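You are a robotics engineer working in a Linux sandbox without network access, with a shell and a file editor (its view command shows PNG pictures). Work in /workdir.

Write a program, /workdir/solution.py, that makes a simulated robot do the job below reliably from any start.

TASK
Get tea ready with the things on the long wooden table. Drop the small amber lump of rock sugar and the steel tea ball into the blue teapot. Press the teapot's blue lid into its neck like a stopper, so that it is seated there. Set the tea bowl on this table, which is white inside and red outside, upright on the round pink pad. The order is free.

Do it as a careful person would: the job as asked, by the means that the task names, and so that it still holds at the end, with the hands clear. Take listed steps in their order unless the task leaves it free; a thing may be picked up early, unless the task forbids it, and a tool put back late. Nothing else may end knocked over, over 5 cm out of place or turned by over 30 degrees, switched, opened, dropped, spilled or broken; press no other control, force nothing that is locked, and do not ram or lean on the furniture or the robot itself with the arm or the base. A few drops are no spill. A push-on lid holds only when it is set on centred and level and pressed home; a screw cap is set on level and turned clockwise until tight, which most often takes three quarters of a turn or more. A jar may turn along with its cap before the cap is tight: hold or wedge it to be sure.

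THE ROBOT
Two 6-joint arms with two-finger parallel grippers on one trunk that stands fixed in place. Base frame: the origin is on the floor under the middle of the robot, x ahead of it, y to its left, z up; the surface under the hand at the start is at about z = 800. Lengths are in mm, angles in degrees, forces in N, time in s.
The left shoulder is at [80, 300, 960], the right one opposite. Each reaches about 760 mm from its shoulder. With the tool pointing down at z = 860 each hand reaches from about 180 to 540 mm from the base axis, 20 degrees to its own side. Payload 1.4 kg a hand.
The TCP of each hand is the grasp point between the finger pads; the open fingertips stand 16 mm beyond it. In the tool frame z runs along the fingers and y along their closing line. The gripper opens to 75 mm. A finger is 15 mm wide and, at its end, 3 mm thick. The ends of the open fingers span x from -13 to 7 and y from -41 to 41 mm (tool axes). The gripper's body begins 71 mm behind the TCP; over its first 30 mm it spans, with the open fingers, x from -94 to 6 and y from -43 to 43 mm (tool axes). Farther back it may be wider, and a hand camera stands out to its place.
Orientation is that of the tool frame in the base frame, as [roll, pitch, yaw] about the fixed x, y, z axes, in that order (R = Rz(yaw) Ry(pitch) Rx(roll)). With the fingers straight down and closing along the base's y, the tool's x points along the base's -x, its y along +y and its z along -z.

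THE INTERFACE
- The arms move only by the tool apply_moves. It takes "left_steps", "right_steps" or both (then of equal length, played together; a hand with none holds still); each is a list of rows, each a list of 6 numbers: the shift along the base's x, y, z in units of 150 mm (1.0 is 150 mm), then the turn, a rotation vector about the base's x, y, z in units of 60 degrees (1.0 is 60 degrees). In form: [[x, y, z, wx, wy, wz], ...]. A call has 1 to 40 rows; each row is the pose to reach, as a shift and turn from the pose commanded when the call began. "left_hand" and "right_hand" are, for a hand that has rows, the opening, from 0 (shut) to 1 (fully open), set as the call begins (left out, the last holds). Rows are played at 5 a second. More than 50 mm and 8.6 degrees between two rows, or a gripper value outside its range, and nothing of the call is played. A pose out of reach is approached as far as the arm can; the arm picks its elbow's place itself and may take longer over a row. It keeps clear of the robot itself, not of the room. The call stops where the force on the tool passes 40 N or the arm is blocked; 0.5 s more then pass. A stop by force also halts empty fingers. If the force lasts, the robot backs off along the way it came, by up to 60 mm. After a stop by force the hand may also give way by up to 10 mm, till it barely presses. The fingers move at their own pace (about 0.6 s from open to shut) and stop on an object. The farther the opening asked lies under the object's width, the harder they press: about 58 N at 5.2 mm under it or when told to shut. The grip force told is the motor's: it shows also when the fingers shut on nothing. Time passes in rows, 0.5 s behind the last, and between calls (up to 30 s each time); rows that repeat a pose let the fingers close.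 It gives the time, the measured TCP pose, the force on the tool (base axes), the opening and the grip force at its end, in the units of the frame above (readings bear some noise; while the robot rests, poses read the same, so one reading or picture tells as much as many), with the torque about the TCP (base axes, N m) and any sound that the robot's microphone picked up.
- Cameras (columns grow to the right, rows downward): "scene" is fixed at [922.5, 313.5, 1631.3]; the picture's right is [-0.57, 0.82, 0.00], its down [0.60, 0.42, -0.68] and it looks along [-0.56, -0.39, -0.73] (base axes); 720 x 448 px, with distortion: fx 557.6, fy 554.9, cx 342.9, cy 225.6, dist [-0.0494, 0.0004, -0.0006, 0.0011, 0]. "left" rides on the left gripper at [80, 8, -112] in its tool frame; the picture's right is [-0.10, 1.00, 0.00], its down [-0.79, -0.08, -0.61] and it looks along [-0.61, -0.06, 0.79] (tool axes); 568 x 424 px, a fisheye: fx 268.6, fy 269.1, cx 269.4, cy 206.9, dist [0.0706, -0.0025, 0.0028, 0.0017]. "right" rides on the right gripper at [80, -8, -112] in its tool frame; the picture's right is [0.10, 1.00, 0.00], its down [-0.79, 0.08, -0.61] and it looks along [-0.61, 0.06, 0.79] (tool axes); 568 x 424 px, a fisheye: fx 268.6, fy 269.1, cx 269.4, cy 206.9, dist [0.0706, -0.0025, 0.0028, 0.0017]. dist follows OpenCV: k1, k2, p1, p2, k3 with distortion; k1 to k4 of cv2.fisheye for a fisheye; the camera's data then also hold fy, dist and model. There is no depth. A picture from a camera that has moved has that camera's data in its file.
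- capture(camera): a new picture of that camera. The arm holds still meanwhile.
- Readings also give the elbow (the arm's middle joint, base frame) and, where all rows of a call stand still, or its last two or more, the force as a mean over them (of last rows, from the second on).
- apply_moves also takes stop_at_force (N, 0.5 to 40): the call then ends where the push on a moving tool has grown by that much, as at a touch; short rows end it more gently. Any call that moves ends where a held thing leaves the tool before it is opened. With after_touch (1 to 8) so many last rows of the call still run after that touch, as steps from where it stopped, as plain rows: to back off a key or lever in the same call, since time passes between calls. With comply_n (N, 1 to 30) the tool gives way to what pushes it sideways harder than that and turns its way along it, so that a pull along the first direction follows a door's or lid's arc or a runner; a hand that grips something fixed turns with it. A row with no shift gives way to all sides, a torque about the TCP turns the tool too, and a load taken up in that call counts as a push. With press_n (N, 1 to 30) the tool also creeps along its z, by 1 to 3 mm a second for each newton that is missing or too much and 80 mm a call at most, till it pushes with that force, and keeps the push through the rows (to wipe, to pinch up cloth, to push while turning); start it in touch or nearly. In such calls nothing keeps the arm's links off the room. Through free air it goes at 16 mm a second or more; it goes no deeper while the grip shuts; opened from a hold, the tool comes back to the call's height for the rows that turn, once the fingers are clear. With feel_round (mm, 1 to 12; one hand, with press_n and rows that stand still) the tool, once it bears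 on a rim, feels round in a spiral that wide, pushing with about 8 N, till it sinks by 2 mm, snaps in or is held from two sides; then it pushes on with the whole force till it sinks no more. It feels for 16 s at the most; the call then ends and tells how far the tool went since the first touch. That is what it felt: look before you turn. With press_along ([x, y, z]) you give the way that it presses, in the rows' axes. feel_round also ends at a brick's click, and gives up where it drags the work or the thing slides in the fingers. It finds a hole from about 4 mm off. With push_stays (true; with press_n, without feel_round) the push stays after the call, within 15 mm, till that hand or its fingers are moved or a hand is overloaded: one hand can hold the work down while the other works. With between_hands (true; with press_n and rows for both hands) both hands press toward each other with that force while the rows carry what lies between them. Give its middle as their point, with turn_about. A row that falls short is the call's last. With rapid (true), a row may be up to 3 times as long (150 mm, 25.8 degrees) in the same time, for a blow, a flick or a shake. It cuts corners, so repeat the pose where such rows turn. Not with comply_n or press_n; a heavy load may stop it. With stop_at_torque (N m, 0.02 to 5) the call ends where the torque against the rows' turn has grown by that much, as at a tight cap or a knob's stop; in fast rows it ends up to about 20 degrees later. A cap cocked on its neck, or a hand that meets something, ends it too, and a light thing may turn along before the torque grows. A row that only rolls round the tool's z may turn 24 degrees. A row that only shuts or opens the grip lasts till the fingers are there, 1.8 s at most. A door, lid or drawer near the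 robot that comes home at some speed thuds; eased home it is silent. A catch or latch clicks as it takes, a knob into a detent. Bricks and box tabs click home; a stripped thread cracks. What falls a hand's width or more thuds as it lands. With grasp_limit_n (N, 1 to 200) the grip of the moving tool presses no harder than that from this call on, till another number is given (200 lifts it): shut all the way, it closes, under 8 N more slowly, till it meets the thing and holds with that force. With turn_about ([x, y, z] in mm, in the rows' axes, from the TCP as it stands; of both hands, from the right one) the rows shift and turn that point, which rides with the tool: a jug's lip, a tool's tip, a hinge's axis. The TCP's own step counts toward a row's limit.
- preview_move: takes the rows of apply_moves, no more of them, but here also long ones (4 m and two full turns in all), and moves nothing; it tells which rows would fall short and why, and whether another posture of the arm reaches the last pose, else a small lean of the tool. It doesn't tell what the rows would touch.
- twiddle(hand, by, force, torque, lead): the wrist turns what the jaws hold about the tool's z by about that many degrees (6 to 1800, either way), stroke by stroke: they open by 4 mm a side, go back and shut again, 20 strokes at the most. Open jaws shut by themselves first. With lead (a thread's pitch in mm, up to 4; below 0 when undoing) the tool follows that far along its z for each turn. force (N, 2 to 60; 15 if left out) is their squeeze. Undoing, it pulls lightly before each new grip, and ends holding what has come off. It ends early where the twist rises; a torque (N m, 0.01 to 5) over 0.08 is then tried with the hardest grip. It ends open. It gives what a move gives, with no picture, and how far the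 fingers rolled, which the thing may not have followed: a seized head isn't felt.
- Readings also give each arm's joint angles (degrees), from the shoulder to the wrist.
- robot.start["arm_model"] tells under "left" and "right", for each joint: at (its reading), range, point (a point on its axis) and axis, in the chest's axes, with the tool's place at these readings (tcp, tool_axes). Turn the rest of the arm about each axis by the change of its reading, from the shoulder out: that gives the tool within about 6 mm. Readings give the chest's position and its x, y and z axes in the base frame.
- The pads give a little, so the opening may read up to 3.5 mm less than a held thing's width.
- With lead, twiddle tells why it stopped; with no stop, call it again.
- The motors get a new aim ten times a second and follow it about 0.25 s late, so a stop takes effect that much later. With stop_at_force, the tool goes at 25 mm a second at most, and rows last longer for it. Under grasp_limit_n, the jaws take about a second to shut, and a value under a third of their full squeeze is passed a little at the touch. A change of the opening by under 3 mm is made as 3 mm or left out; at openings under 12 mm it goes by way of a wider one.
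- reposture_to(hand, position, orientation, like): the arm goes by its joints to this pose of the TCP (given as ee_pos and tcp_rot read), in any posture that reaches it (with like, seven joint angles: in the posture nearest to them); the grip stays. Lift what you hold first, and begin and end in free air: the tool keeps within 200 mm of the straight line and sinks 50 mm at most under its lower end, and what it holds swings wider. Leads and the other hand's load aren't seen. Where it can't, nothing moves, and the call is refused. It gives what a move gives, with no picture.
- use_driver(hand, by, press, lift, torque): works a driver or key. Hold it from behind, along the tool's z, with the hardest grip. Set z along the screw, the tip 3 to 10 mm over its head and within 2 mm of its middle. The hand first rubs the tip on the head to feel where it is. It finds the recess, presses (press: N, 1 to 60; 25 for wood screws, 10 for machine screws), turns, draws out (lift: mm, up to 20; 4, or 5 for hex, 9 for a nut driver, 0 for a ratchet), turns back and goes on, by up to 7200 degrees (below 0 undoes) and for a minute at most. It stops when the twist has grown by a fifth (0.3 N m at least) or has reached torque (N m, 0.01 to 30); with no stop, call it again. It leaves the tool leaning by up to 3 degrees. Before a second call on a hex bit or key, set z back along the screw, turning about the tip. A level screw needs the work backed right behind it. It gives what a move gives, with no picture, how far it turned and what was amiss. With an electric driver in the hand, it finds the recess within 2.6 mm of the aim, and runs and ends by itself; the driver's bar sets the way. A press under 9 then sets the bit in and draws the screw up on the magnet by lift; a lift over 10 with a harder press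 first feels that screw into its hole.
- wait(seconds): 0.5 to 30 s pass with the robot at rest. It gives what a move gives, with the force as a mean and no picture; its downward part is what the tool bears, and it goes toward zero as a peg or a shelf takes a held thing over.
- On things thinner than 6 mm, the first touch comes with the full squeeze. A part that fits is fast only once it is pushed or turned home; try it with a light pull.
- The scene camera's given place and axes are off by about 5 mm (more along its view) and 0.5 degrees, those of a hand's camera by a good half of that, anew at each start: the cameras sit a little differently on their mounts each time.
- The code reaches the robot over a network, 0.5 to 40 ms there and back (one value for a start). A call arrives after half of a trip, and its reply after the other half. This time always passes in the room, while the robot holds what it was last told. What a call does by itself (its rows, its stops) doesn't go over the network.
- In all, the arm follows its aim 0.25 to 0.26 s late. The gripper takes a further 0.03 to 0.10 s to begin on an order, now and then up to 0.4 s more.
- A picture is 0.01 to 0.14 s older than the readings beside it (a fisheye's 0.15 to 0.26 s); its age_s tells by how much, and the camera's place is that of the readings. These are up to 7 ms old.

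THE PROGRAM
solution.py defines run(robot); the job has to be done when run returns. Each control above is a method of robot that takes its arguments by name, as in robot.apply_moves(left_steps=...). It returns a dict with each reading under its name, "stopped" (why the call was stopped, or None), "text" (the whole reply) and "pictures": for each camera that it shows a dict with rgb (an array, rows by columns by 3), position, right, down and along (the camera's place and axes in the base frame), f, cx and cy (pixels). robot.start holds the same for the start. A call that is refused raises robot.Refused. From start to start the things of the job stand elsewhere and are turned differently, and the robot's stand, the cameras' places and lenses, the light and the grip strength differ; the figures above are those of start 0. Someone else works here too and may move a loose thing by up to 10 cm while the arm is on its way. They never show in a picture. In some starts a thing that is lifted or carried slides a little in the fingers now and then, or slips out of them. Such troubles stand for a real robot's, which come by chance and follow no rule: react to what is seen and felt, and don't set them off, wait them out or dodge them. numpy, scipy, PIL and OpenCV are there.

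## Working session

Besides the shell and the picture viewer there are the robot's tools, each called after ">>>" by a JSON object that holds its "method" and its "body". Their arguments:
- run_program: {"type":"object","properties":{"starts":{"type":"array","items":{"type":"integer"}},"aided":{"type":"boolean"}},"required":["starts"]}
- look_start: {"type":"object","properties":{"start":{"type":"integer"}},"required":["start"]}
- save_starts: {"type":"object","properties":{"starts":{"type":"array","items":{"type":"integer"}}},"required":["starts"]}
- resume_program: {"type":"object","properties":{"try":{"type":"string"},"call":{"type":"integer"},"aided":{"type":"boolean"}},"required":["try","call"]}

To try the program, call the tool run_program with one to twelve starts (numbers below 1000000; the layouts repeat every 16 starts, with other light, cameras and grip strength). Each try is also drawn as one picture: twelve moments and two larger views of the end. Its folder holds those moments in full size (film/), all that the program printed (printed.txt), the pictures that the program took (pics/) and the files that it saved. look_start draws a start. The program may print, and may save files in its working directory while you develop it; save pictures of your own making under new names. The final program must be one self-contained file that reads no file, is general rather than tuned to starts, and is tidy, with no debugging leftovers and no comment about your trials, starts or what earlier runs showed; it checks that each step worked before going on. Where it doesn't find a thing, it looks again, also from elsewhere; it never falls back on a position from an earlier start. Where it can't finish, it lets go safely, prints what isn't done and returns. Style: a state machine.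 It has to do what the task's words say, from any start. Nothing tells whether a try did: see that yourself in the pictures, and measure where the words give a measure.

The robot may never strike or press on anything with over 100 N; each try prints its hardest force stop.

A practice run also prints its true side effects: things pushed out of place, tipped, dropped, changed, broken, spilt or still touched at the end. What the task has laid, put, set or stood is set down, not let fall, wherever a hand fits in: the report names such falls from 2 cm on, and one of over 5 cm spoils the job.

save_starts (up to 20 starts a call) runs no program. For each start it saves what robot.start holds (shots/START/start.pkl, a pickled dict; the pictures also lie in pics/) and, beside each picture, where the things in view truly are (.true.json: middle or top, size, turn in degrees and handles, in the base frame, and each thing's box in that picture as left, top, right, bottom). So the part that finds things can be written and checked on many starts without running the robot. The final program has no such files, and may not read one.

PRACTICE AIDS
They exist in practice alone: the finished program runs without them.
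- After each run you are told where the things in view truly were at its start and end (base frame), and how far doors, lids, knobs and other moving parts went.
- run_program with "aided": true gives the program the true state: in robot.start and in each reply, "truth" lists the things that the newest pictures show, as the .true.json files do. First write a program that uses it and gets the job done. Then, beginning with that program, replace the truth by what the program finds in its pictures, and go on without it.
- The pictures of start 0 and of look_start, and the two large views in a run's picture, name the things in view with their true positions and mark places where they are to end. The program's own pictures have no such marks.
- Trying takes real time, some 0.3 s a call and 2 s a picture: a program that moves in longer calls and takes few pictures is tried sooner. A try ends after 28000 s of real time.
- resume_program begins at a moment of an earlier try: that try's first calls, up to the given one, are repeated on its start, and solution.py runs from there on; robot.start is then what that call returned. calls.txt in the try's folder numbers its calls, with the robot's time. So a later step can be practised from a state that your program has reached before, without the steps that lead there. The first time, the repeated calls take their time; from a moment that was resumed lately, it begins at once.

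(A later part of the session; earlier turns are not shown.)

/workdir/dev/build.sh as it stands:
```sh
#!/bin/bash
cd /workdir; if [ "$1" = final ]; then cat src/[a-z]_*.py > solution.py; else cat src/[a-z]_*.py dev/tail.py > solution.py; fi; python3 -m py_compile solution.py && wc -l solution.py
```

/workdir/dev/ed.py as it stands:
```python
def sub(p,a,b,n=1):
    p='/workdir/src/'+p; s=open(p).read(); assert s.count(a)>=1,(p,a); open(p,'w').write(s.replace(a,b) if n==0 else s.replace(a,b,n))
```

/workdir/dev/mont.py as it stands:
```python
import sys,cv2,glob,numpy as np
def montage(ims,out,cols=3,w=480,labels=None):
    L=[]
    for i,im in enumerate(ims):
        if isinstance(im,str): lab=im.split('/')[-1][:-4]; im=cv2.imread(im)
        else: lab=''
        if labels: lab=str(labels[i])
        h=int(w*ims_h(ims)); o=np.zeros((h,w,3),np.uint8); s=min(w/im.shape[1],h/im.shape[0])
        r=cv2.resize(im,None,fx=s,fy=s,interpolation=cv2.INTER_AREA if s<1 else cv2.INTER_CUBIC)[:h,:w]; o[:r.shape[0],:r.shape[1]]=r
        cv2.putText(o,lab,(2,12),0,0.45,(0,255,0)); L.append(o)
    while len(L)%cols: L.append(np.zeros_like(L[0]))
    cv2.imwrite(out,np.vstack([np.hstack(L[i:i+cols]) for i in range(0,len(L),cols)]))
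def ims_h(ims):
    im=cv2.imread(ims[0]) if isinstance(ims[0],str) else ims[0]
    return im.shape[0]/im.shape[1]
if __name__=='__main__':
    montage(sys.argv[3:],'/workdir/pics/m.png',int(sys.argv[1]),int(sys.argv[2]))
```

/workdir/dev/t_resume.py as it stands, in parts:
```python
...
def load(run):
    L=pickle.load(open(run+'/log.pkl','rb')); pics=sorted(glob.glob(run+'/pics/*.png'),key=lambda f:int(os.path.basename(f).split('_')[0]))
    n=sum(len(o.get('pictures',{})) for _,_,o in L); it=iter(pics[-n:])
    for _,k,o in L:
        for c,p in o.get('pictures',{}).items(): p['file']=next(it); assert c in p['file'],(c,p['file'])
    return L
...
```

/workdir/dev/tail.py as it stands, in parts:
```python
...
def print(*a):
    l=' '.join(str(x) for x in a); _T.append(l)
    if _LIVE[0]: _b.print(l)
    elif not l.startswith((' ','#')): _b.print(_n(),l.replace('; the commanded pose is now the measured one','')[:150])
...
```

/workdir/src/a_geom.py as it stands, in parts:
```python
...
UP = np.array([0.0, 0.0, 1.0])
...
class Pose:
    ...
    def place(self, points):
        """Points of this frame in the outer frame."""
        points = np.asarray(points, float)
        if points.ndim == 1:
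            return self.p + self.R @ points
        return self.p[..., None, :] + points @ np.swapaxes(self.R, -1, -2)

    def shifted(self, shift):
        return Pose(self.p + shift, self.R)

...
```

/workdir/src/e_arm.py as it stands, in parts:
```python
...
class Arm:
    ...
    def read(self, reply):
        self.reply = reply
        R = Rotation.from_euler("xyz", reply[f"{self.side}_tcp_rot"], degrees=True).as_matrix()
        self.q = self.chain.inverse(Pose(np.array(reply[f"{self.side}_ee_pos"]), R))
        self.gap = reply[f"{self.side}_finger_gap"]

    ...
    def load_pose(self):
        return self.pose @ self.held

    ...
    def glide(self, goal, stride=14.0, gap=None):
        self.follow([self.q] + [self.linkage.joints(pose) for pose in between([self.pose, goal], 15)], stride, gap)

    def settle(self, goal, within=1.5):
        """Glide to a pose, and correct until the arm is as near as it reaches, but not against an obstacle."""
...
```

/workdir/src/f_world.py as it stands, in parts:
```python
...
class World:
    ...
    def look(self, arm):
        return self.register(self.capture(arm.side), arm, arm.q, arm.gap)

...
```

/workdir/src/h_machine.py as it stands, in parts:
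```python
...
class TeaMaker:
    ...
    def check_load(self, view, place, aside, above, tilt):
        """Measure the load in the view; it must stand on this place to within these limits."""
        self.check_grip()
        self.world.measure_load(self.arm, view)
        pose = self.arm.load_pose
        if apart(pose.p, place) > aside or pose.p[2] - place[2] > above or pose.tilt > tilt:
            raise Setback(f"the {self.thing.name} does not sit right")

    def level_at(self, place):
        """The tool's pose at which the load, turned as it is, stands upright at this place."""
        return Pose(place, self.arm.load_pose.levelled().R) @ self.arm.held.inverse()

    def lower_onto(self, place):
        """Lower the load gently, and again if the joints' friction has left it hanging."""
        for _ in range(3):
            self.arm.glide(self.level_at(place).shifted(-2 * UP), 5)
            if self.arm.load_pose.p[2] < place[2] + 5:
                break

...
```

```bash
cd /workdir; cat src/h_machine.py | head -420
```

```text
# ---------------------------------------------------------------------------------------------
# The state machine
# ---------------------------------------------------------------------------------------------

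class TeaMaker:
    """Each state is a method that does one step, checks it, and returns the next state.

    survey       -> choose
    choose       -> fetch | search | look_inside | the end
    search       -> fetch
    fetch        -> carry | make_room
    carry        -> drop | seat | set_down | park | turn_over
    drop         -> look_inside
    look_inside  -> choose | search
    seat         -> press
    set_down     -> choose | carry
    press, make_room, park, turn_over, give_up -> choose
    a setback in any state -> recover -> choose | carry | give_up | survey
    """

    # Stations of the left hand (point, azimuth, lean); the right hand's are their mirror images.
    REST = ((300, 480, 1010), 35, 10)
    LOOKOUTS = (((350, 180, 1010), -20, 4), ((480, 200, 1020), -15, 18))
    MORE_LOOKOUTS = ((((440, 440, 1000), 15, 11), ((550, 330, 1010), 0, 27)),
                     (((520, 100, 1010), -20, 28), ((380, 60, 995), -35, 10), ((285, 260, 995), -10, -4)))
    MOST_SETBACKS = 10
    MOST_DELIVERIES = 4
    PRESS = 38.0

    def __init__(self, robot):
        self.robot = robot
        self.world = world = World(robot)
        self.jobs = {world.ball: "in the teapot", world.sugar: "in the teapot",
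                     world.lid: "seated in the teapot's neck", world.bowl: "upright on the pad"}
        self.done = set()
        self.setbacks = Counter()
        self.deliveries = 0
        self.room_made = self.was_toppled = False
        self.thing = self.arm = self.goal = None

    def run(self):
        state = self.survey
        while state and self.setbacks[self.thing] < 2 * self.MOST_SETBACKS:
            try:
                state = state()
            except (Setback, self.robot.Refused) as setback:
                print(f"Setback: {setback}")
                self.setbacks[self.thing] += 1
                state = self.recover
        for thing, place in self.jobs.items():
            if thing not in self.done:
                print(f"Not done: the {thing.name} is not known to be {place}.")

    # Helpers

    @property
    def target(self):
        return self.world.pad if self.thing is self.world.bowl else self.world.pot

    def next_thing(self):
        """The thing to deal with next: the lid waits for the teapot's filling, a stubborn thing for the others."""
        world = self.world
        todo = [thing for thing in self.jobs
                if thing not in self.done and self.setbacks[thing] < self.MOST_SETBACKS]
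        if world.lid in todo and (world.ball in todo or world.sugar in todo):
            todo.remove(world.lid)
        return min(todo, key=lambda thing: self.setbacks[thing] // 3, default=None)

    def travel(self, arm, goal, gap=None):
        """Go to a pose; with the bowl in stages, each of which makes up for the arm's sag so far."""
        path = route(self.world, arm, goal)
        for stage in np.array_split(path, len(path) // 30 + 1 if arm.load is self.world.bowl else 1):
            arm.follow([arm.q, *stage], 28 if arm.load else 40, gap)

    def travel_to(self, arm, station):
        point, azimuth, lean = station
        self.travel(arm, Pose(arm.mirror * point, facing(azimuth * arm.mirror[1], lean)), FULL_GAP)

    def withdraw(self):
        """Bring the working arm, if there is one, out of the other's way and of the scene camera's view."""
        if self.arm:
            self.travel_to(self.arm, self.REST)
            self.arm = None

    def tour(self, stations, look):
        """What look(arm) gives at each of these stations, for one hand after the other."""
        sights = []
        for self.arm in self.world.arms:
            for station in stations:
                self.travel_to(self.arm, station)
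                sights.append(look(self.arm))
            self.withdraw()
        return sights

    def find_again(self, thing, leeway=15):
        """Look for a thing near its last place.  Returns the hand's view and how far that place was off."""
        world, before = self.world, thing.pose
        view = world.look(self.arm)
        if not (world.locate(thing, [view], 130) and apart(thing.pose.p, before.p) < leeway):
            thing.pose = before
            if not world.locate(thing, [view, world.overview()], 130):
                if thing is self.thing:
                    thing.forget()
                raise Setback(f"the {thing.name} is not where it was")
            if apart(thing.pose.p, before.p) > leeway:
                raise Setback(f"the {thing.name} has moved")
        return view, thing.pose.p - before.p

    def approach(self, thing, goal):
        """Bring the open fingers round a thing, looking at it again and again on the way.

        In the last look the fingers hide part of it, so that one only checks that it is still there.
        """
        world, arm, planned = self.world, self.arm, thing.pose
        self.travel(arm, goal.backed(80), thing.opening)
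        view, shift = self.find_again(thing)
        if world.refresh(view, (thing,)):
            raise Setback("something has moved")
        if 20 < angle_between(thing.pose.R[:, 0], planned.R[:, 0]) < 160:
            raise Setback(f"the {thing.name} lies at another angle")
        arm.settle(goal.shifted(shift).backed(40), 4)
        self.find_again(thing)
        seen, goal = thing.pose, goal.shifted(thing.pose.p - planned.p)
        arm.settle(goal)
        self.find_again(thing)
        thing.pose = seen
        arm.settle(goal)

    def check_grip(self):
        if not self.arm.holds:
            raise Setback(f"the {self.thing.name} is not in the hand")

    def check_load(self, view, place, aside, above, tilt):
        """Measure the load in the view; it must stand on this place to within these limits."""
        self.check_grip()
        self.world.measure_load(self.arm, view)
        pose = self.arm.load_pose
        if apart(pose.p, place) > aside or pose.p[2] - place[2] > above or pose.tilt > tilt:
            raise Setback(f"the {self.thing.name} does not sit right")

    def level_at(self, place):
        """The tool's pose at which the load, turned as it is, stands upright at this place."""
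        return Pose(place, self.arm.load_pose.levelled().R) @ self.arm.held.inverse()

    def lower_onto(self, place):
        """Lower the load gently, and again if the joints' friction has left it hanging."""
        for _ in range(3):
            self.arm.glide(self.level_at(place).shifted(-2 * UP), 5)
            if self.arm.load_pose.p[2] < place[2] + 5:
                break

    def let_go(self, gap):
        self.arm.load = None
        self.arm.grip(gap)

    def leave_standing(self):
        """Let go of the load where it stands, and draw back."""
        arm, thing = self.arm, self.thing
        thing.pose, thing.found = Pose(arm.load_pose.p, arm.load_pose.levelled().R), True
        self.let_go(thing.opening)
        arm.glide(arm.pose.backed(70))

    def stand(self, place):
        """Lower the load onto a place until it rests there, and leave it."""
        arm = self.arm
        arm.settle(self.level_at(place).shifted(15 * UP), 6)
        self.lower_onto(place)
        self.check_load(self.world.look(arm), place, 20, 6, 15)
        self.leave_standing()
        self.find_again(self.thing)

    # States

    def survey(self):
        """Look over the table with both hands and the scene camera, and find everything."""
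        world = self.world
        for arm in world.arms:
            arm.glide(Pose(np.r_[arm.pose.p[:2], max(arm.pose.p[2], TABLE + 155)], arm.pose.R), 25, FULL_GAP)
        shots = self.tour(self.LOOKOUTS, lambda arm: (world.capture(arm.side), arm, arm.q))
        scene = world.overview()
        views = world.calibrate(scene, shots)
        for thing in world.things:
            world.locate(thing, views + [scene])
        return self.choose

    def choose(self):
        """Draw back, see whether anything has moved, and go on with what is left."""
        world = self.world
        self.withdraw()
        world.refresh(world.overview())
        if world.bowl in self.done and not world.bowl_is_on_pad:
            self.done.remove(world.bowl)
        self.thing = self.next_thing()
        if self.thing is None:
            return None
        if self.thing in (world.ball, world.sugar) and self.thing.may_have_fallen and world.pot.found:
            return self.look_inside
        return self.fetch if self.target.found and self.thing.found else self.search

    def search(self):
        """Look from more and more places for the next thing and for where it is to go."""
        world = self.world
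        for stations in (self.LOOKOUTS, *self.MORE_LOOKOUTS):
            if world.find((self.target, self.thing), self.tour(stations, world.look) + [world.overview()]):
                return self.fetch
        self.setbacks[self.thing] += self.MOST_SETBACKS // 3
        raise Setback(f"the {(self.thing if self.target.found else self.target).name} is nowhere to be seen")

    def fetch(self):
        """Take the thing and lift it, unless the teapot has to make room for that first."""
        world, thing = self.world, self.thing
        choice = plan_pick(world, thing)[1]
        if choice is None and not self.room_made and apart(thing.pose.p, world.pot.pose.p) < 130 + thing.radius:
            return self.make_room
        if choice is None:
            thing.forget()
            raise Setback(f"no hand can take the {thing.name}")
        self.arm, goal = choice
        thing.tried.append(goal)
        self.approach(thing, goal)
        arm, self.deliveries, self.was_toppled = self.arm, 0, thing.is_toppled
        arm.load, arm.held = thing, arm.pose.inverse() @ thing.pose
        thing.forget()
        arm.grip(0, grasp_limit_n=thing.squeeze)
        self.check_grip()
        arm.glide(arm.pose.shifted(35 * UP))
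        self.check_grip()
        return self.carry

    def make_room(self):
        """Slide the teapot by its rim, once and only a little, away from a thing that lies too close to it."""
        pot, choice = self.world.pot, plan_slide(self.world)[1]
        if choice is None:
            raise Setback("no hand can move the teapot")
        self.arm, goal, shift = choice
        self.approach(pot, goal)
        arm, self.room_made = self.arm, True
        arm.grip(0, grasp_limit_n=pot.squeeze)
        goal = arm.pose.shifted(shift + 2 * UP)
        for _ in range(2):
            arm.glide(goal, 5)
        arm.grip(pot.opening)
        pot.pose = pot.pose.shifted(shift)
        arm.glide(arm.pose.backed(70))
        self.find_again(pot, TEAPOT_SLIDE)
        return self.choose

    def carry(self):
        """Plan the way on: to the load's place, or to the table if this hand does not get it there."""
        world, arm, thing = self.world, self.arm, self.thing
        if self.was_toppled:
            return self.turn_over
        world.refresh(world.overview())
        world.measure_load(arm, world.look(arm))
        self.check_grip()
        self.deliveries += 1
        self.goal = plan_delivery(world, arm, thing, arm.held)[1]
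        if self.goal is None or self.deliveries > self.MOST_DELIVERIES:
            return self.park
        return {world.lid: self.seat, world.bowl: self.set_down}.get(thing, self.drop)

    def drop(self):
        """Bring the load into the teapot's mouth and let it go."""
        world, arm = self.world, self.arm
        self.travel(arm, self.goal.shifted(55 * UP))
        goal = self.goal.shifted(self.find_again(world.pot)[1])
        arm.glide(goal.shifted(25 * UP))
        arm.settle(goal, 2.5)
        self.find_again(world.pot, 8)
        self.check_grip()
        self.let_go(max(arm.gap + 10, 34))
        arm.glide(goal.shifted(25 * UP))
        arm.glide(goal.backed(70).shifted(15 * UP), gap=FULL_GAP)
        return self.look_inside

    def look_inside(self):
        """See whether the thing that has left the hand lies in the teapot."""
        pot, choice = self.world.pot, plan_peek(self.world)[1]
        if choice is not None:
            if self.arm is not choice[0]:
                self.withdraw()
            self.arm, goal = choice
            self.travel(self.arm, goal, FULL_GAP)
            if pot.contains(self.thing, self.find_again(pot)[0]):
                self.done.add(self.thing)
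                return self.choose
        self.withdraw()
        return self.search

    def seat(self):
        """Set the lid into the teapot's neck, centred and level.

        At a touch the soft wrist gives way toward where the fingers point, so the aim is a little short.
        """
        world, arm = self.world, self.arm
        short = -5 * self.goal.R[:, 2] * [1, 1, 0]
        self.travel(arm, self.goal.shifted(42 * UP))
        for above in (24, 15, 15):
            world.measure_load(arm, self.find_again(world.pot)[0])
            self.check_grip()
            arm.settle(self.level_at(world.pot.seat + short + above * UP), 1.2)
        self.lower_onto(world.pot.seat + short)
        self.check_load(self.find_again(world.pot)[0], world.pot.seat, 10, 7, 8)
        return self.press

    def press(self):
        """Press the lid home, and see that it stays there."""
        world, arm = self.world, self.arm
        force = self.PRESS * (0.25 * arm.pose.R[:, 2] * [1, 1, 0] - UP)
        if max(arm.exert(force)[2] for _ in range(2)) < 0.6 * self.PRESS:
            raise Setback("the lid could not be pressed firmly")
        self.check_load(world.look(arm), world.pot.seat, 12, 8, 10)
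        self.leave_standing()
        if not (world.pot.is_covered(world.look(arm)) or world.pot.is_covered(world.overview())):
            world.lid.forget()
            raise Setback("the lid is not on the teapot")
        self.done.add(world.lid)
        return self.choose

    def set_down(self):
        """Stand the bowl on the pad, unless it has slid so that the hand no longer gets it there."""
        world, arm = self.world, self.arm
        self.travel(arm, self.goal.shifted(40 * UP))
        world.measure_load(arm, self.find_again(world.pad, 25)[0])
        place = (self.goal @ arm.held).p * [1, 1, 0] + (TABLE + Pad.TOP) * UP
        if arm.chain.slack(arm.linkage.joints(self.level_at(place))) < 1.8:
            return self.carry
        self.stand(place)
        if not world.bowl_is_on_pad:
            raise Setback("the tea bowl is not on the pad")
        self.done.add(world.bowl)
        return self.choose

    def park(self):
        """Stand the load on a free part of the table, from where either hand can take it anew."""
        world, arm = self.world, self.arm
        goal = plan_parking(world, arm, self.thing, arm.held)[1]
        if goal is None:
            raise Setback(f"there is no free place for the {self.thing.name}")
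        place = (goal @ arm.held).p
        self.travel(arm, goal.shifted(35 * UP))
        self.stand(place)
        self.setbacks[self.thing] += 1
        return self.choose

    def turn_over(self):
        """Prop the lid, which is pinched by its rim, on the edge of its plug, and let it sink onto its foot."""
        world, arm = self.world, self.arm
        arm.held = rim_pinch(-90 * np.sign(arm.held.R[1, 2])).inverse()
        goal = plan_parking(world, arm, world.lid, arm.held @ Lid.PROPPED.inverse())[1]
        if goal is None:
            raise Setback("there is no free place for the lid")
        self.travel(arm, goal.shifted(30 * UP))
        arm.settle(goal.shifted(12 * UP), 3)
        arm.glide(goal, 5)
        self.check_grip()
        self.let_go(arm.gap + 10)
        arm.glide(goal.shifted(-40 * unit(goal.R[:, 2] * [1, 1, 0])), 6)
        arm.glide(arm.pose.backed(50))
        self.setbacks[self.thing] += 1
        return self.choose

    def recover(self):
        """Get clear of whatever is near the hand, then go on with the load or start anew."""
        world, arm = self.world, self.arm
        if world.atlas is None:
            return self.survey
        if arm is None:
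            return self.choose
        if arm.holds and self.setbacks[self.thing] > self.MOST_SETBACKS:
            return self.give_up
        if arm.holds:
            arm.settle(arm.pose.shifted(np.clip(TABLE + 230 - arm.pose.p[2], 0, 25) * UP), 7)
            return self.carry
        over_teapot = arm.load in (world.ball, world.sugar) and apart(arm.load_pose.p, world.pot.pose.p) < 90
        if arm.load or arm.gap < 10:
            self.let_go(arm.load.width + 10 if arm.load else world.pot.opening)
        arm.glide(arm.pose.backed(60).shifted(25 * UP * over_teapot))
        return self.choose

    def give_up(self):
        """Lower the load onto whatever is below it, and leave it there."""
        arm, shifts = self.arm, -np.outer(np.arange(0, 400, 2), UP)
        room = self.world.clearance(arm.pose.shifted(shifts), arm.gap, (arm.load,), arm.load.hull(arm.held))
        with suppress(Setback):
            arm.glide(arm.pose.shifted(shifts[np.argmax(room < 1)]), 5)
        self.leave_standing()
        return self.choose


def run(robot):
    cv2.setNumThreads(1)
    TeaMaker(robot).run()
```

```bash
cd /workdir; cat /tmp/j2.py; echo ------; cat /tmp/j.py; ls runs/052_start4009 runs/057_start5017; cat dev/tail.py
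```

```text
exec(open('/workdir/dev/base.py').read())
for run in sorted(glob.glob('/workdir/runs/0[3-5]*/log.pkl')):
    L=pickle.load(open(run,'rb')); out=[]
    for i in range(2,len(L)):
        n,k,o=L[i]
        if n!='apply_moves': continue
        side='left' if 'left_steps' in k else 'right'
        if k.get(side+'_hand',0)>0 and not np.any(np.abs(k[side+'_steps'])>1e-9):
            d=np.array(o[side+'_ee_pos'])-L[i-1][2][side+'_ee_pos']
            if np.linalg.norm(d)>4: out.append('#%d gap %.0f %s'%(i,k[side+'_hand']*75,d.round()))
    if out: print(run[14:-8],out)
------
exec(open('/workdir/dev/base.py').read())
L=load_log(sys.argv[1]); side=sys.argv[2]; ch=Chain(L[0][2],side)
for i in range(int(sys.argv[3]),int(sys.argv[4])):
    n,k,o=L[i]
    if n!='apply_moves': continue
    P=rd(o,side); q=ch.inverse(P); st=np.array(k[side+'_steps'])[-1]*Arm.ROW_UNITS
    print(i,'cmd',st.round(1),'p',P.p,'q',q.round(1),'slack %.1f'%ch.slack(q.copy()),'F',o[side+'_ft_force'])
runs/052_start4009:
calls.txt
film
film.png
log.pkl
peek42.pkl
peek68.pkl
pics
printed.txt
solution.py
trace.txt

runs/057_start5017:
calls.txt
film
film.png
pics
printed.txt
solution.py

# ---- dev only ----
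import pickle as _pk, traceback as _tb, time as _time
np.set_printoptions(suppress=True,linewidth=200,precision=1)
import builtins as _b
_T=[]
def print(*a):
    l=' '.join(str(x) for x in a); _T.append(l)
    if _LIVE[0]: _b.print(l)
    elif not l.startswith((' ','#')): _b.print(_n(),l.replace('; the commanded pose is now the measured one','')[:150])
_LIVE=[False]
def _strip(o):
    o=dict(o)
    if 'pictures' in o: o['pictures']={c:{k:v for k,v in p.items() if k!='rgb'} for c,p in o['pictures'].items()}
    return o
class Rec:
    def __init__(s,robot):
        st=dict(robot.start)
        if type(robot).__name__!='Replay' and (len(st.get('pictures',{}))<3 or 'arm_model' not in st):
            _b.print('resumed', 'arm_model' in st, list(st.get('pictures',{})))
            st['pictures']={c:robot.capture(camera=c)['pictures'][c] for c in ('scene','left','right')}
            if 'arm_model' not in st: st['arm_model']=_pk.load(open('/workdir/shots/34/start.pkl','rb'))['arm_model']
        s.r=robot; s.log=[('start',{},_strip(st))]; s.start=st; s.Refused=robot.Refused
    def __getattr__(s,n):
        f=getattr(s.r,n)
        def g(**k):
            o=f(**k); s.log.append((n,k,_strip(o)))
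            extra=[l[:260] for l in o.get('text','').split('\n') if l.strip() and not l.startswith(('left_','right_','time','chest','stops so far')) and 'joints allow' not in l and not l.startswith('stopped in row')]
            if n!='capture' and (o.get('stopped') or extra): print('  #%d'%(len(s.log)-1),'!!',o.get('stopped'),extra)
            return o
        return g
_R=[None]
def _n(): return '#%d'%(len(_R[0].log)-1)
def _wrap(cls,name,post=None,pre=None):
    if not hasattr(cls,name): return
    f=getattr(cls,name)
    def g(self,*a,**k):
        c=pre(self,*a,**k) if pre else None
        r=f(self,*a,**k)
        if post: post(self,r,c,*a,**k)
        return r
    g.__name__=name; setattr(cls,name,g)
for _s in ('survey','choose','fetch','carry','drop','look_inside','seat','set_down','recover','search','press','park','make_room','turn_over','give_up'):
    _wrap(TeaMaker,_s,pre=lambda self,*a,_s=_s,**k: print(_n(),'STATE',_s,self.thing and self.thing.name))
_last={'c':[],'all':[]}
_wrap(Thing,'search',post=lambda self,r,c,*a,**k: _last.update(peaks=r))
_wrap(Thing,'fit',post=lambda self,r,c,*a,**k: _last['all'].append(r[1]))
for _c in (Lump,Thing): _wrap(_c,'refine',post=lambda self,r,c,*a,**k: _last['c'].append(r))
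def _loc(self,r,c,t,views,*a,**k):
    sc=([None] if c is not None else [])+[p[1] for p in _last['peaks']]
    print('  ',_n(),'locate',t.name,len(views),r,t.pose.p if r else '','tilt %.0f'%angle_between(t.pose.R[:,2],UP) if r and t.pose.R[2,2]<.999 else '',(t.pose.p-c.p) if r and c is not None else '',
          ' '.join('(%s %.2f %.1f%s)'%('K' if p is None else '%.2f'%p,f[1],f[2],'' if r and length(f[0].p-t.pose.p)<5 else ' @%d,%d'%tuple(f[0].p[:2])) for p,f in zip(sc,_last['c']) if f[1]>.25 or not r or p is None))
_wrap(World,'locate',pre=lambda self,t,*a,**k: (_last.update(c=[]),t.pose)[1],post=_loc)
_wrap(World,'measure_load',pre=lambda self,arm,*a,**k: arm.held,post=lambda self,r,c,arm,*a,**k: print('  ',_n(),'load',r,c.step_to(arm.held),'at',(arm.pose@arm.held).p,'tilt %.1f'%angle_between((arm.pose@arm.held).R[:,2],UP),'fits',' '.join('%.2f'%f for f in _last['all'][-5:])) if arm.load in (self.lid,self.bowl) else None)
_wrap(Atlas,'solve',post=lambda self,r,c,*a: _last.update(agree=r[1]))
_wrap(Atlas,'add',pre=lambda self,v,l,q: l.true_pose(q)@l.mount,post=lambda self,r,c,v,l,q: print('  ',_n(),'look',_last['agree'],c.step_to(v.pose)) if _last['agree']<60 or length(c.step_to(v.pose)[:3])>3 else None)
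_wrap(Arm,'grip',post=lambda self,r,c,g,**k: print('  ',_n(),'grip',self.side,g,'->',self.gap,self.reply[self.side+'_finger_force'],self.pose.p,'lean %.0f'%angle_between(self.pose.R[:,2],-UP)))
_wrap(Arm,'settle',post=lambda self,r,c,g,*a,**k: print('  ',_n(),'settled',self.pose.step_to(g)) if length(self.pose.step_to(g)[:3])>2.5 else None)
_wrap(Arm,'exert',pre=lambda self,f:self.pose,post=lambda self,r,c,f: print('  ',_n(),'exert',f,'felt',r,'moved',c.step_to(self.pose)))
_wrap(Arm,'follow',post=lambda self,r,c,path,stride,*a: print('  ',_n(),'stage',self.load_pose.p,'miss',self.chain.forward(path[-1]).step_to(self.chain.forward(self.q))[:3]) if self.load and self.load.name=='tea bowl' and stride==28 else None)
_wrap(Teapot,'is_covered',post=lambda self,r,c,v: print('  ',_n(),'covered',r))
def run(robot):
    cv2.setNumThreads(1)
    _LIVE[0]=type(robot).__name__=='Replay'; _R[0]=Rec(robot); _R.append(TeaMaker(_R[0]))
    try: _R[-1].run()
    finally:
        print('END calls',len(_R[0].log),'cpu %.0f'%_time.process_time(),'MB',__import__('resource').getrusage(0).ru_maxrss//1024)
        if type(robot).__name__!='Replay': _pk.dump(_R[0].log,open('log.pkl','wb')); open('trace.txt','w').write('\n'.join(_T)+'\n')
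_wrap(Teapot,'contains',post=lambda self,r,c,t,v: (print('  ',_n(),'contains',t.name,r),_LIVE[0] or _pk.dump((t.name,self.pose.p,v.pose.p,v.pose.R,np.uint8(v.rgb),np.uint8(v.clear),v.focal,v.centre,v.dist),open('peek%d.pkl'%len(_R[0].log),'wb'))))
```

```bash
cd /workdir; cat src/f_world.py
```

```text
# ---------------------------------------------------------------------------------------------
# What is known of the table
# ---------------------------------------------------------------------------------------------

class World:
    """The arms, the cameras and the things."""

    MIDDLE, EXTENT = np.array([570.0, 0.0, TABLE]), (345.0, 580.0)

    def __init__(self, robot):
        self.robot = robot
        self.arms = [Arm(robot, side) for side in SIDES]
        self.things = tea_things()
        self.pad, self.pot, self.bowl, self.lid, self.sugar, self.ball = self.things
        self.first_shots = [(View(robot.start["pictures"][arm.side]), arm, arm.q) for arm in self.arms]
        self.atlas = None
        self.sightings = []

    def capture(self, camera):
        return View(self.robot.capture(camera=camera)["pictures"][camera])

    def register(self, view, arm, q, gap):
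        """Mask the gripper and its load in a hand camera's view, and find the view's true pose."""
        view.pose = arm.linkage.mount
        view.past_hand = view.without(hand_parts(gap)[:4])
        view.clear = view.without([arm.load.hull(arm.held)] if arm.load else [], view.past_hand, border=6)
        self.atlas.add(view, arm.linkage, q)
        return view

    def look(self, arm):
        return self.register(self.capture(arm.side), arm, arm.q, arm.gap)

    def overview(self):
        view = self.capture("scene")
        view.pose = self.atlas.scene.pose if self.atlas else view.given
        view.clear = view.without([body for arm in self.arms for body in arm.bodies()])
        return view

    def calibrate(self, scene, shots):
        """Set up the atlas from an overview and from (view, arm, joint angles) with open fingers."""
        for arm in self.arms:
            views = [view for view, owner, _ in shots + self.first_shots if owner is arm]
            arm.linkage.mount = fit_mount(views, arm.linkage.mount, FULL_GAP)
        self.atlas = Atlas(scene, [arm.linkage for arm in self.arms])
        views = [self.register(view, arm, q, FULL_GAP) for view, arm, q in shots + self.first_shots]
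        return views[:len(shots)]

    def standing(self, but=()):
        return [thing for thing in self.things if thing.pose is not None and thing not in but]

    @property
    def lid_is_on(self):
        return self.lid.pose is not None and self.lid.pose.p[2] > TABLE + 0.75 * Teapot.SEAT

    @property
    def bowl_is_on_pad(self):
        return apart(self.bowl.pose.p, self.pad.pose.p) < Pad.RADIUS - 45

    def masked(self, views, thing):
        """Each view with the pixels that neither the robot nor other things take up."""
        under = self.pot if thing is self.lid and self.lid_is_on else None
        hulls = [other.hull() for other in self.standing((self.pad, thing, under))]
        if thing is self.lid and self.pot.pose is not None:
            hulls += self.pot.wings()
        return [(view, view.without(hulls)) for view in views]

    def grounded(self, places, thing):
        """The places, moved to the height at which the thing would stand there."""
        places = np.array(places, float)
        places[..., 2] = TABLE
        if self.pad.pose is not None and thing is not self.pad:
            places[..., 2] += Pad.TOP * (apart(places, self.pad.pose.p) < Pad.RADIUS)
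        if thing is self.lid and self.lid_is_on:
            places[..., 2] += Teapot.SEAT * (apart(places, self.pot.pose.p) < Teapot.MOUTH)
        return places

    def locate(self, thing, views, reach=None):
        """Find a thing, within reach of its last place or anywhere.  True if it was found."""
        views, options = self.masked(views, thing), []
        good = [view for view in views if thing.pose is not None and thing.visibility(view[0], thing.pose.p) > 0.2]
        if good:
            pose, share, extent = thing.refine(good, self.grounded(thing.pose.p, thing), 3)
            if share > 0.28 and extent > 0.2:
                options.append((1.5 * share ** 2 * extent, pose))
        area = (thing.pose.p, (reach, reach)) if reach else (self.MIDDLE, self.EXTENT)
        for place, score, each in thing.search(views, lambda places: self.grounded(places, thing), *area):
            showing = [view for view, own in zip(views, each) if own > 0.6 * score]
            pose, share, extent = thing.refine(showing, place, 6)
            if share > 0.33 and extent > 0.3 * len(thing.outlines):
                options.append((share ** 2 * extent, pose))
        if options:
            thing.pose = max(options, key=lambda option: option[0])[1]
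            self.sightings.append(thing.pose.p)
            if thing is self.pot and self.lid_is_on:
                self.lid.pose = upright(self.pot.seat)
        thing.found = bool(options)
        return thing.found

    def find(self, things, views):
        """Look for those of the things that are missing.  True if none is missing any more."""
        if not self.lid.found and self.pot.pose is not None and self.pot.is_covered(views[-1]):
            self.lid.pose, self.lid.found = upright(self.pot.seat), True
        return all([thing.found or self.locate(thing, views) for thing in things])

    def is_gone(self, thing, view):
        """Whether the view shows the thing's place well, and the thing does not stand there."""
        if thing.visibility(view, thing.pose.p) < 0.4:
            return False
        pose, share, extent = thing.refine(self.masked([view], thing), self.grounded(thing.pose.p, thing), 3)
        return extent > 0.4 * len(thing.outlines) and (share < 0.33 or not thing.is_near(pose.p))

    def refresh(self, view, but=()):
        """Follow things that have been moved.  True if there were any."""
        moved = False
        for thing in self.standing((*but, self.lid) if self.lid_is_on else but):
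            before = thing.pose
            if self.is_gone(thing, view) and self.locate(thing, [view], 130):
                moved |= not thing.is_near(before.p)
        return moved

    def measure_load(self, arm, view):
        """Find how the lid or the bowl lies in the hand, where it may have slid or swung.

        The edge of the teapot's shoulder is left out, as it looks like the lid's.
        """
        if arm.load not in (self.lid, self.bowl):
            return
        clear = view.without(self.pot.shoulder(view.pose.p) if arm.load is self.lid else [], view.past_hand)
        options, outward_and_down = [], unit(arm.pose.R[:, 2] - UP)
        for slide, swing in itertools.product((0, 8, 16) if arm.load is self.bowl else (0,), (0, 14, -14, 28, -28)):
            guess = Pose(arm.pose.p + slide * outward_and_down, arm.pose.R @ about(1, swing)) @ arm.held
            pose, share, extent = arm.load.fit([(view, clear)], guess, [3, 3, 3, 5, 5, 0], 8)
            stray = length(arm.load_pose.step_to(pose)[:3])
            if share > (0.65 if stray > 7 else 0.35) and extent > 0.25:
                options.append((share - 0.015 * stray, pose))
        if options:
            arm.held = arm.pose.inverse() @ max(options, key=lambda option: option[0])[1]

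    def clearance(self, poses, gap, but=(), held=None):
        """How far a hand, and its load, stay from table, robot and things at each of these poses."""
        parts = hand_parts(gap)
        points = poses.place(np.vstack(parts + ([held] if held is not None else [])))
        room = np.hypot(np.maximum(points[..., 0] - 150, 0), np.maximum(points[..., 2] - 910, 0)).min(-1)
        room = np.minimum(room, points[:, 2 * len(parts[0]):, 2].min(-1) - TABLE)
        xs, ys, zs = np.ascontiguousarray(np.moveaxis(points, -1, 0), np.float32)
        for x, y, inner, outer, top in np.float32([tube for thing in self.standing(but) for tube in thing.tubes()]):
            radial = np.sqrt((xs - x) ** 2 + (ys - y) ** 2)
            aside = np.maximum(np.maximum(radial - outer, inner - radial), 0)
            room = np.minimum(room, np.sqrt((aside ** 2 + np.maximum(zs - top, 0) ** 2).min(-1)))
        return room
```

```bash
cd /workdir; cat > /tmp/j2.py <<'E'
exec(open('/workdir/dev/base.py').read())
tot=0; allv=[]
for run in sorted(glob.glob('/workdir/runs/0[3-5]*/log.pkl')):
    L=pickle.load(open(run,'rb')); out=[]; prev=None
    for i in range(1,len(L)):
        n,k,o=L[i]
        if n!='apply_moves': continue
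        side='left' if 'left_steps' in k else 'right'
        if prev is not None and k.get(side+'_hand',0)>0 and not np.any(np.abs(k[side+'_steps'])>1e-9) and len(k[side+'_steps'])==4:
            d=np.array(o[side+'_ee_pos'])-prev[side+'_ee_pos']; tot+=1
            allv.append((prev[side+'_finger_gap'],np.linalg.norm(d)))
            if np.linalg.norm(d)>4: out.append('#%d gap %.0f->%.0f %s'%(i,prev[side+'_finger_gap'],k[side+'_hand']*75,d.round()))
        prev=o
    if out: print(run[14:-8],out)
print(tot)
E
python3 /tmp/j2.py; grep -n -A28 "STATE set_down" runs/052_start4009/trace.txt | head -60
```

```text
030_start63 ['#109 gap 2->32 [-3.  2. -3.]']
031_start0 ['#49 gap 6->32 [ 3. -4.  0.]']
033_start1 ['#30 gap 21->60 [2. 3. 5.]']
034_start1 ['#65 gap 24->34 [ -5.  -5. -14.]']
034_start3 ['#85 gap 24->34 [ -8.  -5. -10.]']
034_start7 ['#83 gap 24->34 [-3. -0. -5.]']
035_start66 ['#109 gap 4->32 [ 3. -0.  5.]']
035_start67 ['#109 gap 5->32 [2. 0. 4.]']
037_start72 ['#116 gap 4->32 [ 4. -1.  7.]']
038_start2004 ['#149 gap 6->32 [4. 0. 3.]']
042_start3012 ['#60 gap 18->47 [4. 5. 1.]']
048_start14 ['#106 gap 7->32 [  4. -10.   2.]']
048_start6 ['#229 gap 24->34 [-1. -1. -5.]']
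048_start8 ['#162 gap 39->70 [-3. -0. -4.]']
049_start4005 ['#126 gap 5->32 [2. 2. 4.]']
049_start4006 ['#114 gap 5->32 [-0. -0. -4.]']
052_start4009 ['#135 gap 4->32 [-10.   2. -24.]']
384
84:#124 STATE set_down tea bowl
85-   #125 stage [288.7 268.3 828.7] miss [ 0.6  1.6 -2.5]
86-   #126 stage [432.1 270.1 839.5] miss [-3.  -1.1 -2.9]
87-   #127 stage [614.6 236.3 849.7] miss [-2.2 -0.4 -4.1]
88-   #128 stage [686.6 131.5 850.6] miss [-0.5 -0.9 -3. ]
89-   #129 look 279 [ 2.5 -0.2 10.8 -0.4 -2.3 -0.1]
90-   #129 locate pad 1 True [697.3 125.9 799.8]  [-0.1 -3.7  0.3] (K 0.60 0.4) (0.71 0.64 0.4)
91-   #129 load None [-0.6 -1.3  1.9  0.1 -0.2  0. ] at [695.5 130.  866.6] tilt 2.0 fits 0.04 0.93 0.24 0.14 0.20
92-   #130 settled [-3.2  1.5 -3.1 -0.2  0.8 -0.5]
93-   #134 look 294 [ -3.7  -0.3 -10.5   0.3   2.    0.1]
94-   #134 load None [-0.  -1.2  0.2  0.8  0.1 -0.4] at [693.1 128.  813.6] tilt 1.5 fits 0.06 0.30 0.27 0.11 0.19
95-   #135 grip left 32 -> 31.5 0.1 [646.4 171.3 836.3] lean 31
96-   #137 locate tea bowl 1 True [694.8 134.4 816.1]  [1.7 6.3 2.5] (K 0.55 0.6)
97-#137 STATE choose tea bowl
98-END calls 140 cpu 35 MB 318
```

```bash
cd /workdir; cat src/c_atlas.py
```

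```text
# ---------------------------------------------------------------------------------------------
# The hands' true poses, from the table's grain
# ---------------------------------------------------------------------------------------------

FINGER_OUTLINE = np.array([[-42.5, -0.2, -38.0], [-14.0, -0.2, 0.0], [1.0, -0.2, 15.5], [4.8, -0.2, 16.0],
                           [4.8, 3.0, 16.0], [6.0, 4.9, -5.0], [6.0, 18.7, -42.0]])


def fit_mount(views, mount, gap):
    """The camera's pose in the tool frame, from the outlines of the open fingers."""
    ends = FINGER_OUTLINE + [0, gap / 2, 0]
    line = np.vstack([np.linspace(a, b, int(length(b - a) / 2) + 1, endpoint=False)
                      for a, b in zip(ends, ends[1:])])
    usable = np.r_[False, np.ones(len(line) - 2, bool), False]

    def predict(x):
        outlines = [views[0].project(points, mount.moved(x)) for points in (line[::-1], line * [1, -1, 1])]
        return [(view.contrast("finger"), np.ones_like(view.clear), uv, outward(uv), usable)
                for view in views for uv in outlines]

    x, share, _ = fit_edges(predict, [2.0] * 3 + [0.2] * 3, (14, 8, 4, 3), weakest=0.2)
    return mount.moved(x) if share > 0.3 else mount


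class Linkage:
    """How an arm's true joints differ from the read ones: by offsets and by sag under weight."""

    SPREAD = np.array([1.0, 1.0, 1.0, 2.5, 2.5, 2.5, 0.06, 0.1, 0.4, 0.4, 1.0, 1.0, 2.0])

    def __init__(self, chain, mount):
        self.chain, self.mount = chain, mount
        self.errors = np.zeros(len(self.SPREAD))
        self.anchor = None

    def bend(self, q):
        return self.errors[:6] + np.r_[0, self.errors[6:10] * self.chain.weight_torques(q)[1:5], 0]

    def modelled(self, q):
        return self.chain.forward(q + self.bend(q)).shifted(self.errors[10:])

    def slopes(self, q):
        """How the camera's pose changes with the errors."""
        tool, points, axes = self.chain.skeleton(q + self.bend(q))
        joints = np.vstack([np.radians(np.cross(axes, tool.place(self.mount.p) - points)).T, axes.T])
        return np.hstack([joints, (joints * self.chain.weight_torques(q))[:, 1:5], np.eye(6)[:, :3]])

    def rest(self, q):
        """What the last picture showed beyond the model; it fades with the distance from there."""
        if self.anchor is None:
            return np.zeros(6)
        return self.anchor[1] * np.exp(-np.sum((q - self.anchor[0]) ** 2) / 40.0 ** 2)

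    def true_pose(self, q):
        return self.modelled(q).moved(self.rest(q))

    def rough_joints(self, poses):
        """About the joint readings for each of a stack of poses."""
        q = self.chain.inverse(poses)
        return q - self.bend(q[np.argmax(self.chain.slack(q))])

    def joints(self, pose):
        """The joint readings at which the tool truly has this pose, or is as near to it as it gets."""
        q = self.chain.inverse(pose, 12)
        for _ in range(2):
            q = self.chain.inverse(pose.moved(-self.rest(q)).shifted(-self.errors[10:]), 12) - self.bend(q)
        return self.chain.confined(q)


def table_slopes(eye, points):
    """How the places that a camera sees on the table change with its pose."""
    ray = points - eye
    motions = np.concatenate([np.broadcast_to(np.eye(3), (len(ray), 3, 3)),
                              np.radians(np.cross(np.eye(3), ray[:, None]))], 1)
    return np.swapaxes(motions[..., :2] - motions[..., 2:] * (ray[:, :2] / ray[:, 2:])[:, None], 1, 2)


class Grain:
    """The wood grain in a view, laid out on the table's plane."""

    CORNER, CELL, SHAPE = np.array([190.0, -720.0]), 1.5, (512, 960)

    def __init__(self, view):
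        self.view, self.pose = view, view.pose
        points = self.points(np.moveaxis(np.indices(np.array(self.SHAPE) // 4), 0, -1) * 4 + 1.5)
        uv = view.project(points)
        blur = view.pixel_size(points) * length(points - view.pose.p) / max(view.pose.p[2] - TABLE, 1)
        red, blue, light = view.logs()
        usable = (sample(view.clear, uv) > 0.99) & (blur < 6)
        woody = usable & (np.abs(sample(red, uv) - 0.24) < 0.16) & (np.abs(sample(blue, uv) + 0.2) < 0.25)
        usual = [np.median(sample(m, uv[woody])) if woody.any() else 9 for m in (red, blue, light)]
        wood = np.uint8((np.abs(red - usual[0]) < 0.17) & (np.abs(blue - usual[1]) < 0.25)
                        & (np.abs(light - usual[2] + 0.1) < 0.8))
        wood = cv2.erode(cv2.morphologyEx(wood, cv2.MORPH_CLOSE, np.ones((3, 3))), np.ones((7, 7)))
        uv = cv2.resize(np.float32(uv), self.SHAPE[::-1])
        mask = np.float32(cv2.remap(wood * view.clear, uv, None, cv2.INTER_NEAREST)
                          * cv2.resize(np.float32(usable), self.SHAPE[::-1]) > 0.99)

        def smooth(image, cells):
            return (cv2.GaussianBlur(image * mask, (0, 0), cells)
                    / (cv2.GaussianBlur(mask, (0, 0), cells) + 1e-4))

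        shade = cv2.remap(light, uv, None, cv2.INTER_LINEAR)
        detail = smooth(shade, 0.7) - smooth(shade, 6)
        self.texture = np.float16(mask * detail / np.sqrt(smooth(detail ** 2, 8) + 1e-4))
        self.mask = mask > 0

    def points(self, cells):
        return np.concatenate([self.CORNER + cells * self.CELL, np.full_like(cells[..., :1], TABLE)], -1)

    def now(self, points):
        """Where these points of the layout lie by the view's present pose."""
        pose = self.view.pose
        ray = (points - self.pose.p) @ self.pose.R @ pose.R.T
        return pose.p + ray * (TABLE - pose.p[2]) / np.minimum(ray[:, 2:], -1)

    def compare(self, other, shrink, half, reach):
        """Places on the table, and how well the grain there fits the other's for each small shift."""
        mine, theirs, both = (cv2.resize(np.float32(a), None, fx=1 / shrink, fy=1 / shrink,
                                         interpolation=cv2.INTER_AREA)
                              for a in (self.texture, other.texture, self.mask & other.mask))
        shared = cv2.blur(both, (2 * half + 1,) * 2)
        edge = half + reach
        cells = [(i, j) for i in range(edge, mine.shape[0] - edge, half)
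                 for j in range(edge, mine.shape[1] - edge, half) if shared[i, j] > 0.65]
        fits = [cv2.matchTemplate(theirs[i - edge:i + edge + 1, j - edge:j + edge + 1],
                                  mine[i - half:i + half + 1, j - half:j + half + 1], cv2.TM_CCORR_NORMED)
                for i, j in cells]
        return (self.points((np.reshape(cells, (-1, 2)) + 0.5) * shrink - 0.5),
                np.reshape(fits, (-1, 2 * reach + 1, 2 * reach + 1)))

    def matches(self, other):
        """Pairs of places that show the same grain, and the uncertainty of each along x and y."""
        reach, found = 4, []
        for point, fit in zip(*self.compare(other, 1, 13, reach)):
            i, j = np.unravel_index(fit.argmax(), fit.shape)
            if fit[i, j] > 0.5 and 0 < min(i, j) and max(i, j) < 2 * reach:
                before, after = fit[[i - 1, i], [j, j - 1]], fit[[i + 1, i], [j, j + 1]]
                sharpness = 2 * fit[i, j] - before - after + 1e-4
                shift = (np.array([i, j]) - reach + 0.5 * (after - before) / sharpness) * self.CELL
                doubt = self.CELL * np.sqrt((1.02 - fit[i, j]) / sharpness / 8) + 0.4
                found.append(np.r_[point, point[:2] + shift, TABLE, doubt])
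        return np.split(np.reshape(found, (-1, 8)), (3, 6), 1)


class Atlas:
    """A running estimate of all the cameras' poses and of both arms' errors."""

    SCENE_SPREAD = np.array([4.0] * 3 + [0.4] * 3)
    MODEL_SPREAD = np.array([1.3] * 3 + [0.3] * 3)
    FIRST_KEPT, MOST_KEPT = 7, 20

    def __init__(self, scene, linkages):
        self.scene, self.linkages = scene, linkages
        self.grains = [Grain(scene)]
        self.first = len(Linkage.SPREAD) * len(linkages)
        self.information = np.diag(np.r_[np.tile(Linkage.SPREAD, len(linkages)), self.SCENE_SPREAD] ** -2)
        self.random = np.random.default_rng(0)

    def columns(self, index):
        return self.first + 6 * index + np.arange(6)

    def shift(self, step):
        for linkage, part in zip(self.linkages, np.split(step[:self.first], len(self.linkages))):
            linkage.errors = linkage.errors + part
        for grain, part in zip(self.grains, step[self.first:].reshape(-1, 6)):
            grain.view.pose = grain.view.pose.moved(part)

    def equations(self, linkage, q, pairs, scale):
        """Normal equations for the newest view, and how many of its matches agree with them."""
        view, own = self.grains[-1].view, self.columns(len(self.grains) - 1)
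        size = len(Linkage.SPREAD)
        miss = (linkage.modelled(q) @ linkage.mount).step_to(view.pose)
        terms = [(np.r_[own, self.linkages.index(linkage) * size + np.arange(size)],
                  np.hstack([np.eye(6), -linkage.slopes(q)]), miss, self.MODEL_SPREAD ** -2)]
        agreeing = 0
        for index, mine, theirs, doubt in pairs:
            other = self.grains[index]
            a, b = self.grains[-1].now(mine), other.now(theirs)
            miss = (a - b)[:, :2]
            off = length(miss / doubt)
            slopes = np.concatenate([table_slopes(view.pose.p, b), -table_slopes(other.view.pose.p, b)], -1)
            weight = 0.3 / doubt ** 2 / (1 + (off[:, None] / scale) ** 2)
            terms.append((np.r_[own, self.columns(index)], slopes.reshape(-1, 12), miss.ravel(), weight.ravel()))
            agreeing += np.sum(off < 1.5)
        matrix, pull = np.zeros_like(self.information), np.zeros(len(self.information))
        for columns, slopes, miss, weight in terms:
            matrix[np.ix_(columns, columns)] += (slopes.T * weight) @ slopes
            pull[columns] -= (slopes.T * weight) @ miss
        return matrix, pull, agreeing

    def neighbours(self):
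        """The scene's grain and the earlier ones that share most of the newest."""
        newest = self.grains[-1].mask[::8, ::8]
        shared = [np.sum(newest & grain.mask[::8, ::8]) for grain in self.grains[1:-1]]
        return [0] + [i + 1 for i in np.argsort(shared)[::-1][:3] if shared[i] > 20]

    def rough_step(self, covariance):
        """The change of the newest view's pose, within its uncertainty, at which its grain fits best."""
        grain, reach, cell = self.grains[-1], 15, 2 * Grain.CELL
        places, fits = (np.concatenate(part) for part in zip(
            *(grain.compare(self.grains[i], 2, 10, reach) for i in self.neighbours())))
        if len(places) < 4:
            return np.zeros(6)
        sheet = np.float32(np.pad(np.maximum(fits, 0) ** 2, ((0, 0), (1, 1), (1, 1)))).reshape(-1, 2 * reach + 3)
        slopes, prior = table_slopes(grain.pose.p, places) / cell, np.linalg.inv(covariance)
        mean, spread = np.zeros(6), 1.5 * covariance
        for count in (4000, 1500, 1000, 600, 600, 600):
            steps = self.random.multivariate_normal(mean, spread, count)
            cells = (np.float32(steps) @ np.float32(slopes).reshape(-1, 6).T).reshape(count, -1, 2)
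            cells = np.clip(cells, -reach - 1, reach + 1) + reach + 1
            cells[..., 0] += np.arange(len(places)) * (2 * reach + 3)
            score = sample(sheet, cells[..., ::-1]).sum(1) - 0.08 * np.sum(steps @ prior * steps, 1)
            best = steps[np.argsort(score)[-25:]]
            mean, spread = best[-8:].mean(0), 1.2 * np.cov(best.T) + 1e-4 * np.eye(6)
        return mean

    def solve(self, linkage, q, pairs, drift):
        """Solve with these matches; drift sums up how far the estimate has moved."""
        for scale in (4, 2, 1, 1):
            matrix, pull, agreeing = self.equations(linkage, q, pairs, scale)
            step = np.linalg.solve(self.information + matrix, pull - self.information @ drift)
            self.shift(step)
            drift += step
        return matrix, agreeing

    def prune(self):
        """Keep the first and the latest views only, with what the others have told."""
        for grain in self.grains:
            grain.view.maps.clear()
        if len(self.grains) >= self.MOST_KEPT:
            gone = self.columns(self.FIRST_KEPT)
            told = self.information[gone]
            reduced = self.information - told.T @ np.linalg.solve(told[:, gone], told)
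            self.information = np.delete(np.delete(reduced, gone, 0), gone, 1)
            del self.grains[self.FIRST_KEPT]

    def add(self, view, linkage, q):
        """Give a hand camera's view its true pose; by the arm's model alone if too few matches agree."""
        self.prune()
        view.pose = linkage.modelled(q) @ linkage.mount
        self.information = np.pad(self.information, (0, 6))
        self.grains.append(Grain(view))
        matrix = self.equations(linkage, q, [], 1)[0]
        covariance = np.linalg.inv(self.information + matrix)[-6:, -6:]
        drift = np.zeros(len(self.information))
        for _ in range(3):
            step = self.rough_step(covariance)
            view.pose = view.pose.moved(step)
            self.grains[-1] = Grain(view)
            if length(step[:3]) + 4 * length(step[3:]) < 6:
                break
        pairs = [(i, *self.grains[-1].matches(self.grains[i])) for i in self.neighbours()]
        matrix, agreeing = self.solve(linkage, q, pairs, drift)
        if agreeing < max(8, 0.4 * sum(len(pair[1]) for pair in pairs)):
            matrix = self.solve(linkage, q, [], drift)[0]
        self.information += matrix
        self.grains[-1] = Grain(view)
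        linkage.anchor = (q, linkage.modelled(q).step_to(view.pose @ linkage.mount.inverse()))
```

```bash
cd /workdir; cp -r src old/src_ctx10_begin; python3 - <<'E'
exec(open('/workdir/dev/ed.py').read())
sub('h_machine.py','''        """Lower the load gently, and again if the joints' friction has left it hanging."""
        for _ in range(3):
            self.arm.glide(self.level_at(place).shifted(-2 * UP), 5)
            if self.arm.load_pose.p[2] < place[2] + 5:
                break
''','''        """Lower the load gently, and again if a look shows that friction has left it hanging.  Returns that look."""
        for _ in range(3):
            self.arm.glide(self.level_at(place).shifted(-2 * UP), 5)
            view = self.world.look(self.arm)
            if self.arm.load_pose.p[2] < place[2] + 5:
                break
        return view
''')
sub('h_machine.py','''        arm = self.arm
        arm.settle(self.level_at(place).shifted(15 * UP), 6)
        self.lower_onto(place)
        self.check_load(self.world.look(arm), place, 20, 6, 15)
''','''        self.arm.settle(self.level_at(place).shifted(15 * UP), 6)
        self.check_load(self.lower_onto(place), place, 20, 6, 15)
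''')
E
dev/build.sh; awk 'length>120' src/*.py; diff -r src old/src_ctx10_begin
```

```text
1907 solution.py
diff -r src/h_machine.py old/src_ctx10_begin/h_machine.py
146c146
<         """Lower the load gently, and again if a look shows that friction has left it hanging.  Returns that look."""
---
>         """Lower the load gently, and again if the joints' friction has left it hanging."""
149d148
<             view = self.world.look(self.arm)
152d150
<         return view
167,168c165,168
<         self.arm.settle(self.level_at(place).shifted(15 * UP), 6)
<         self.check_load(self.lower_onto(place), place, 20, 6, 15)
---
>         arm = self.arm
>         arm.settle(self.level_at(place).shifted(15 * UP), 6)
>         self.lower_onto(place)
>         self.check_load(self.world.look(arm), place, 20, 6, 15)
```

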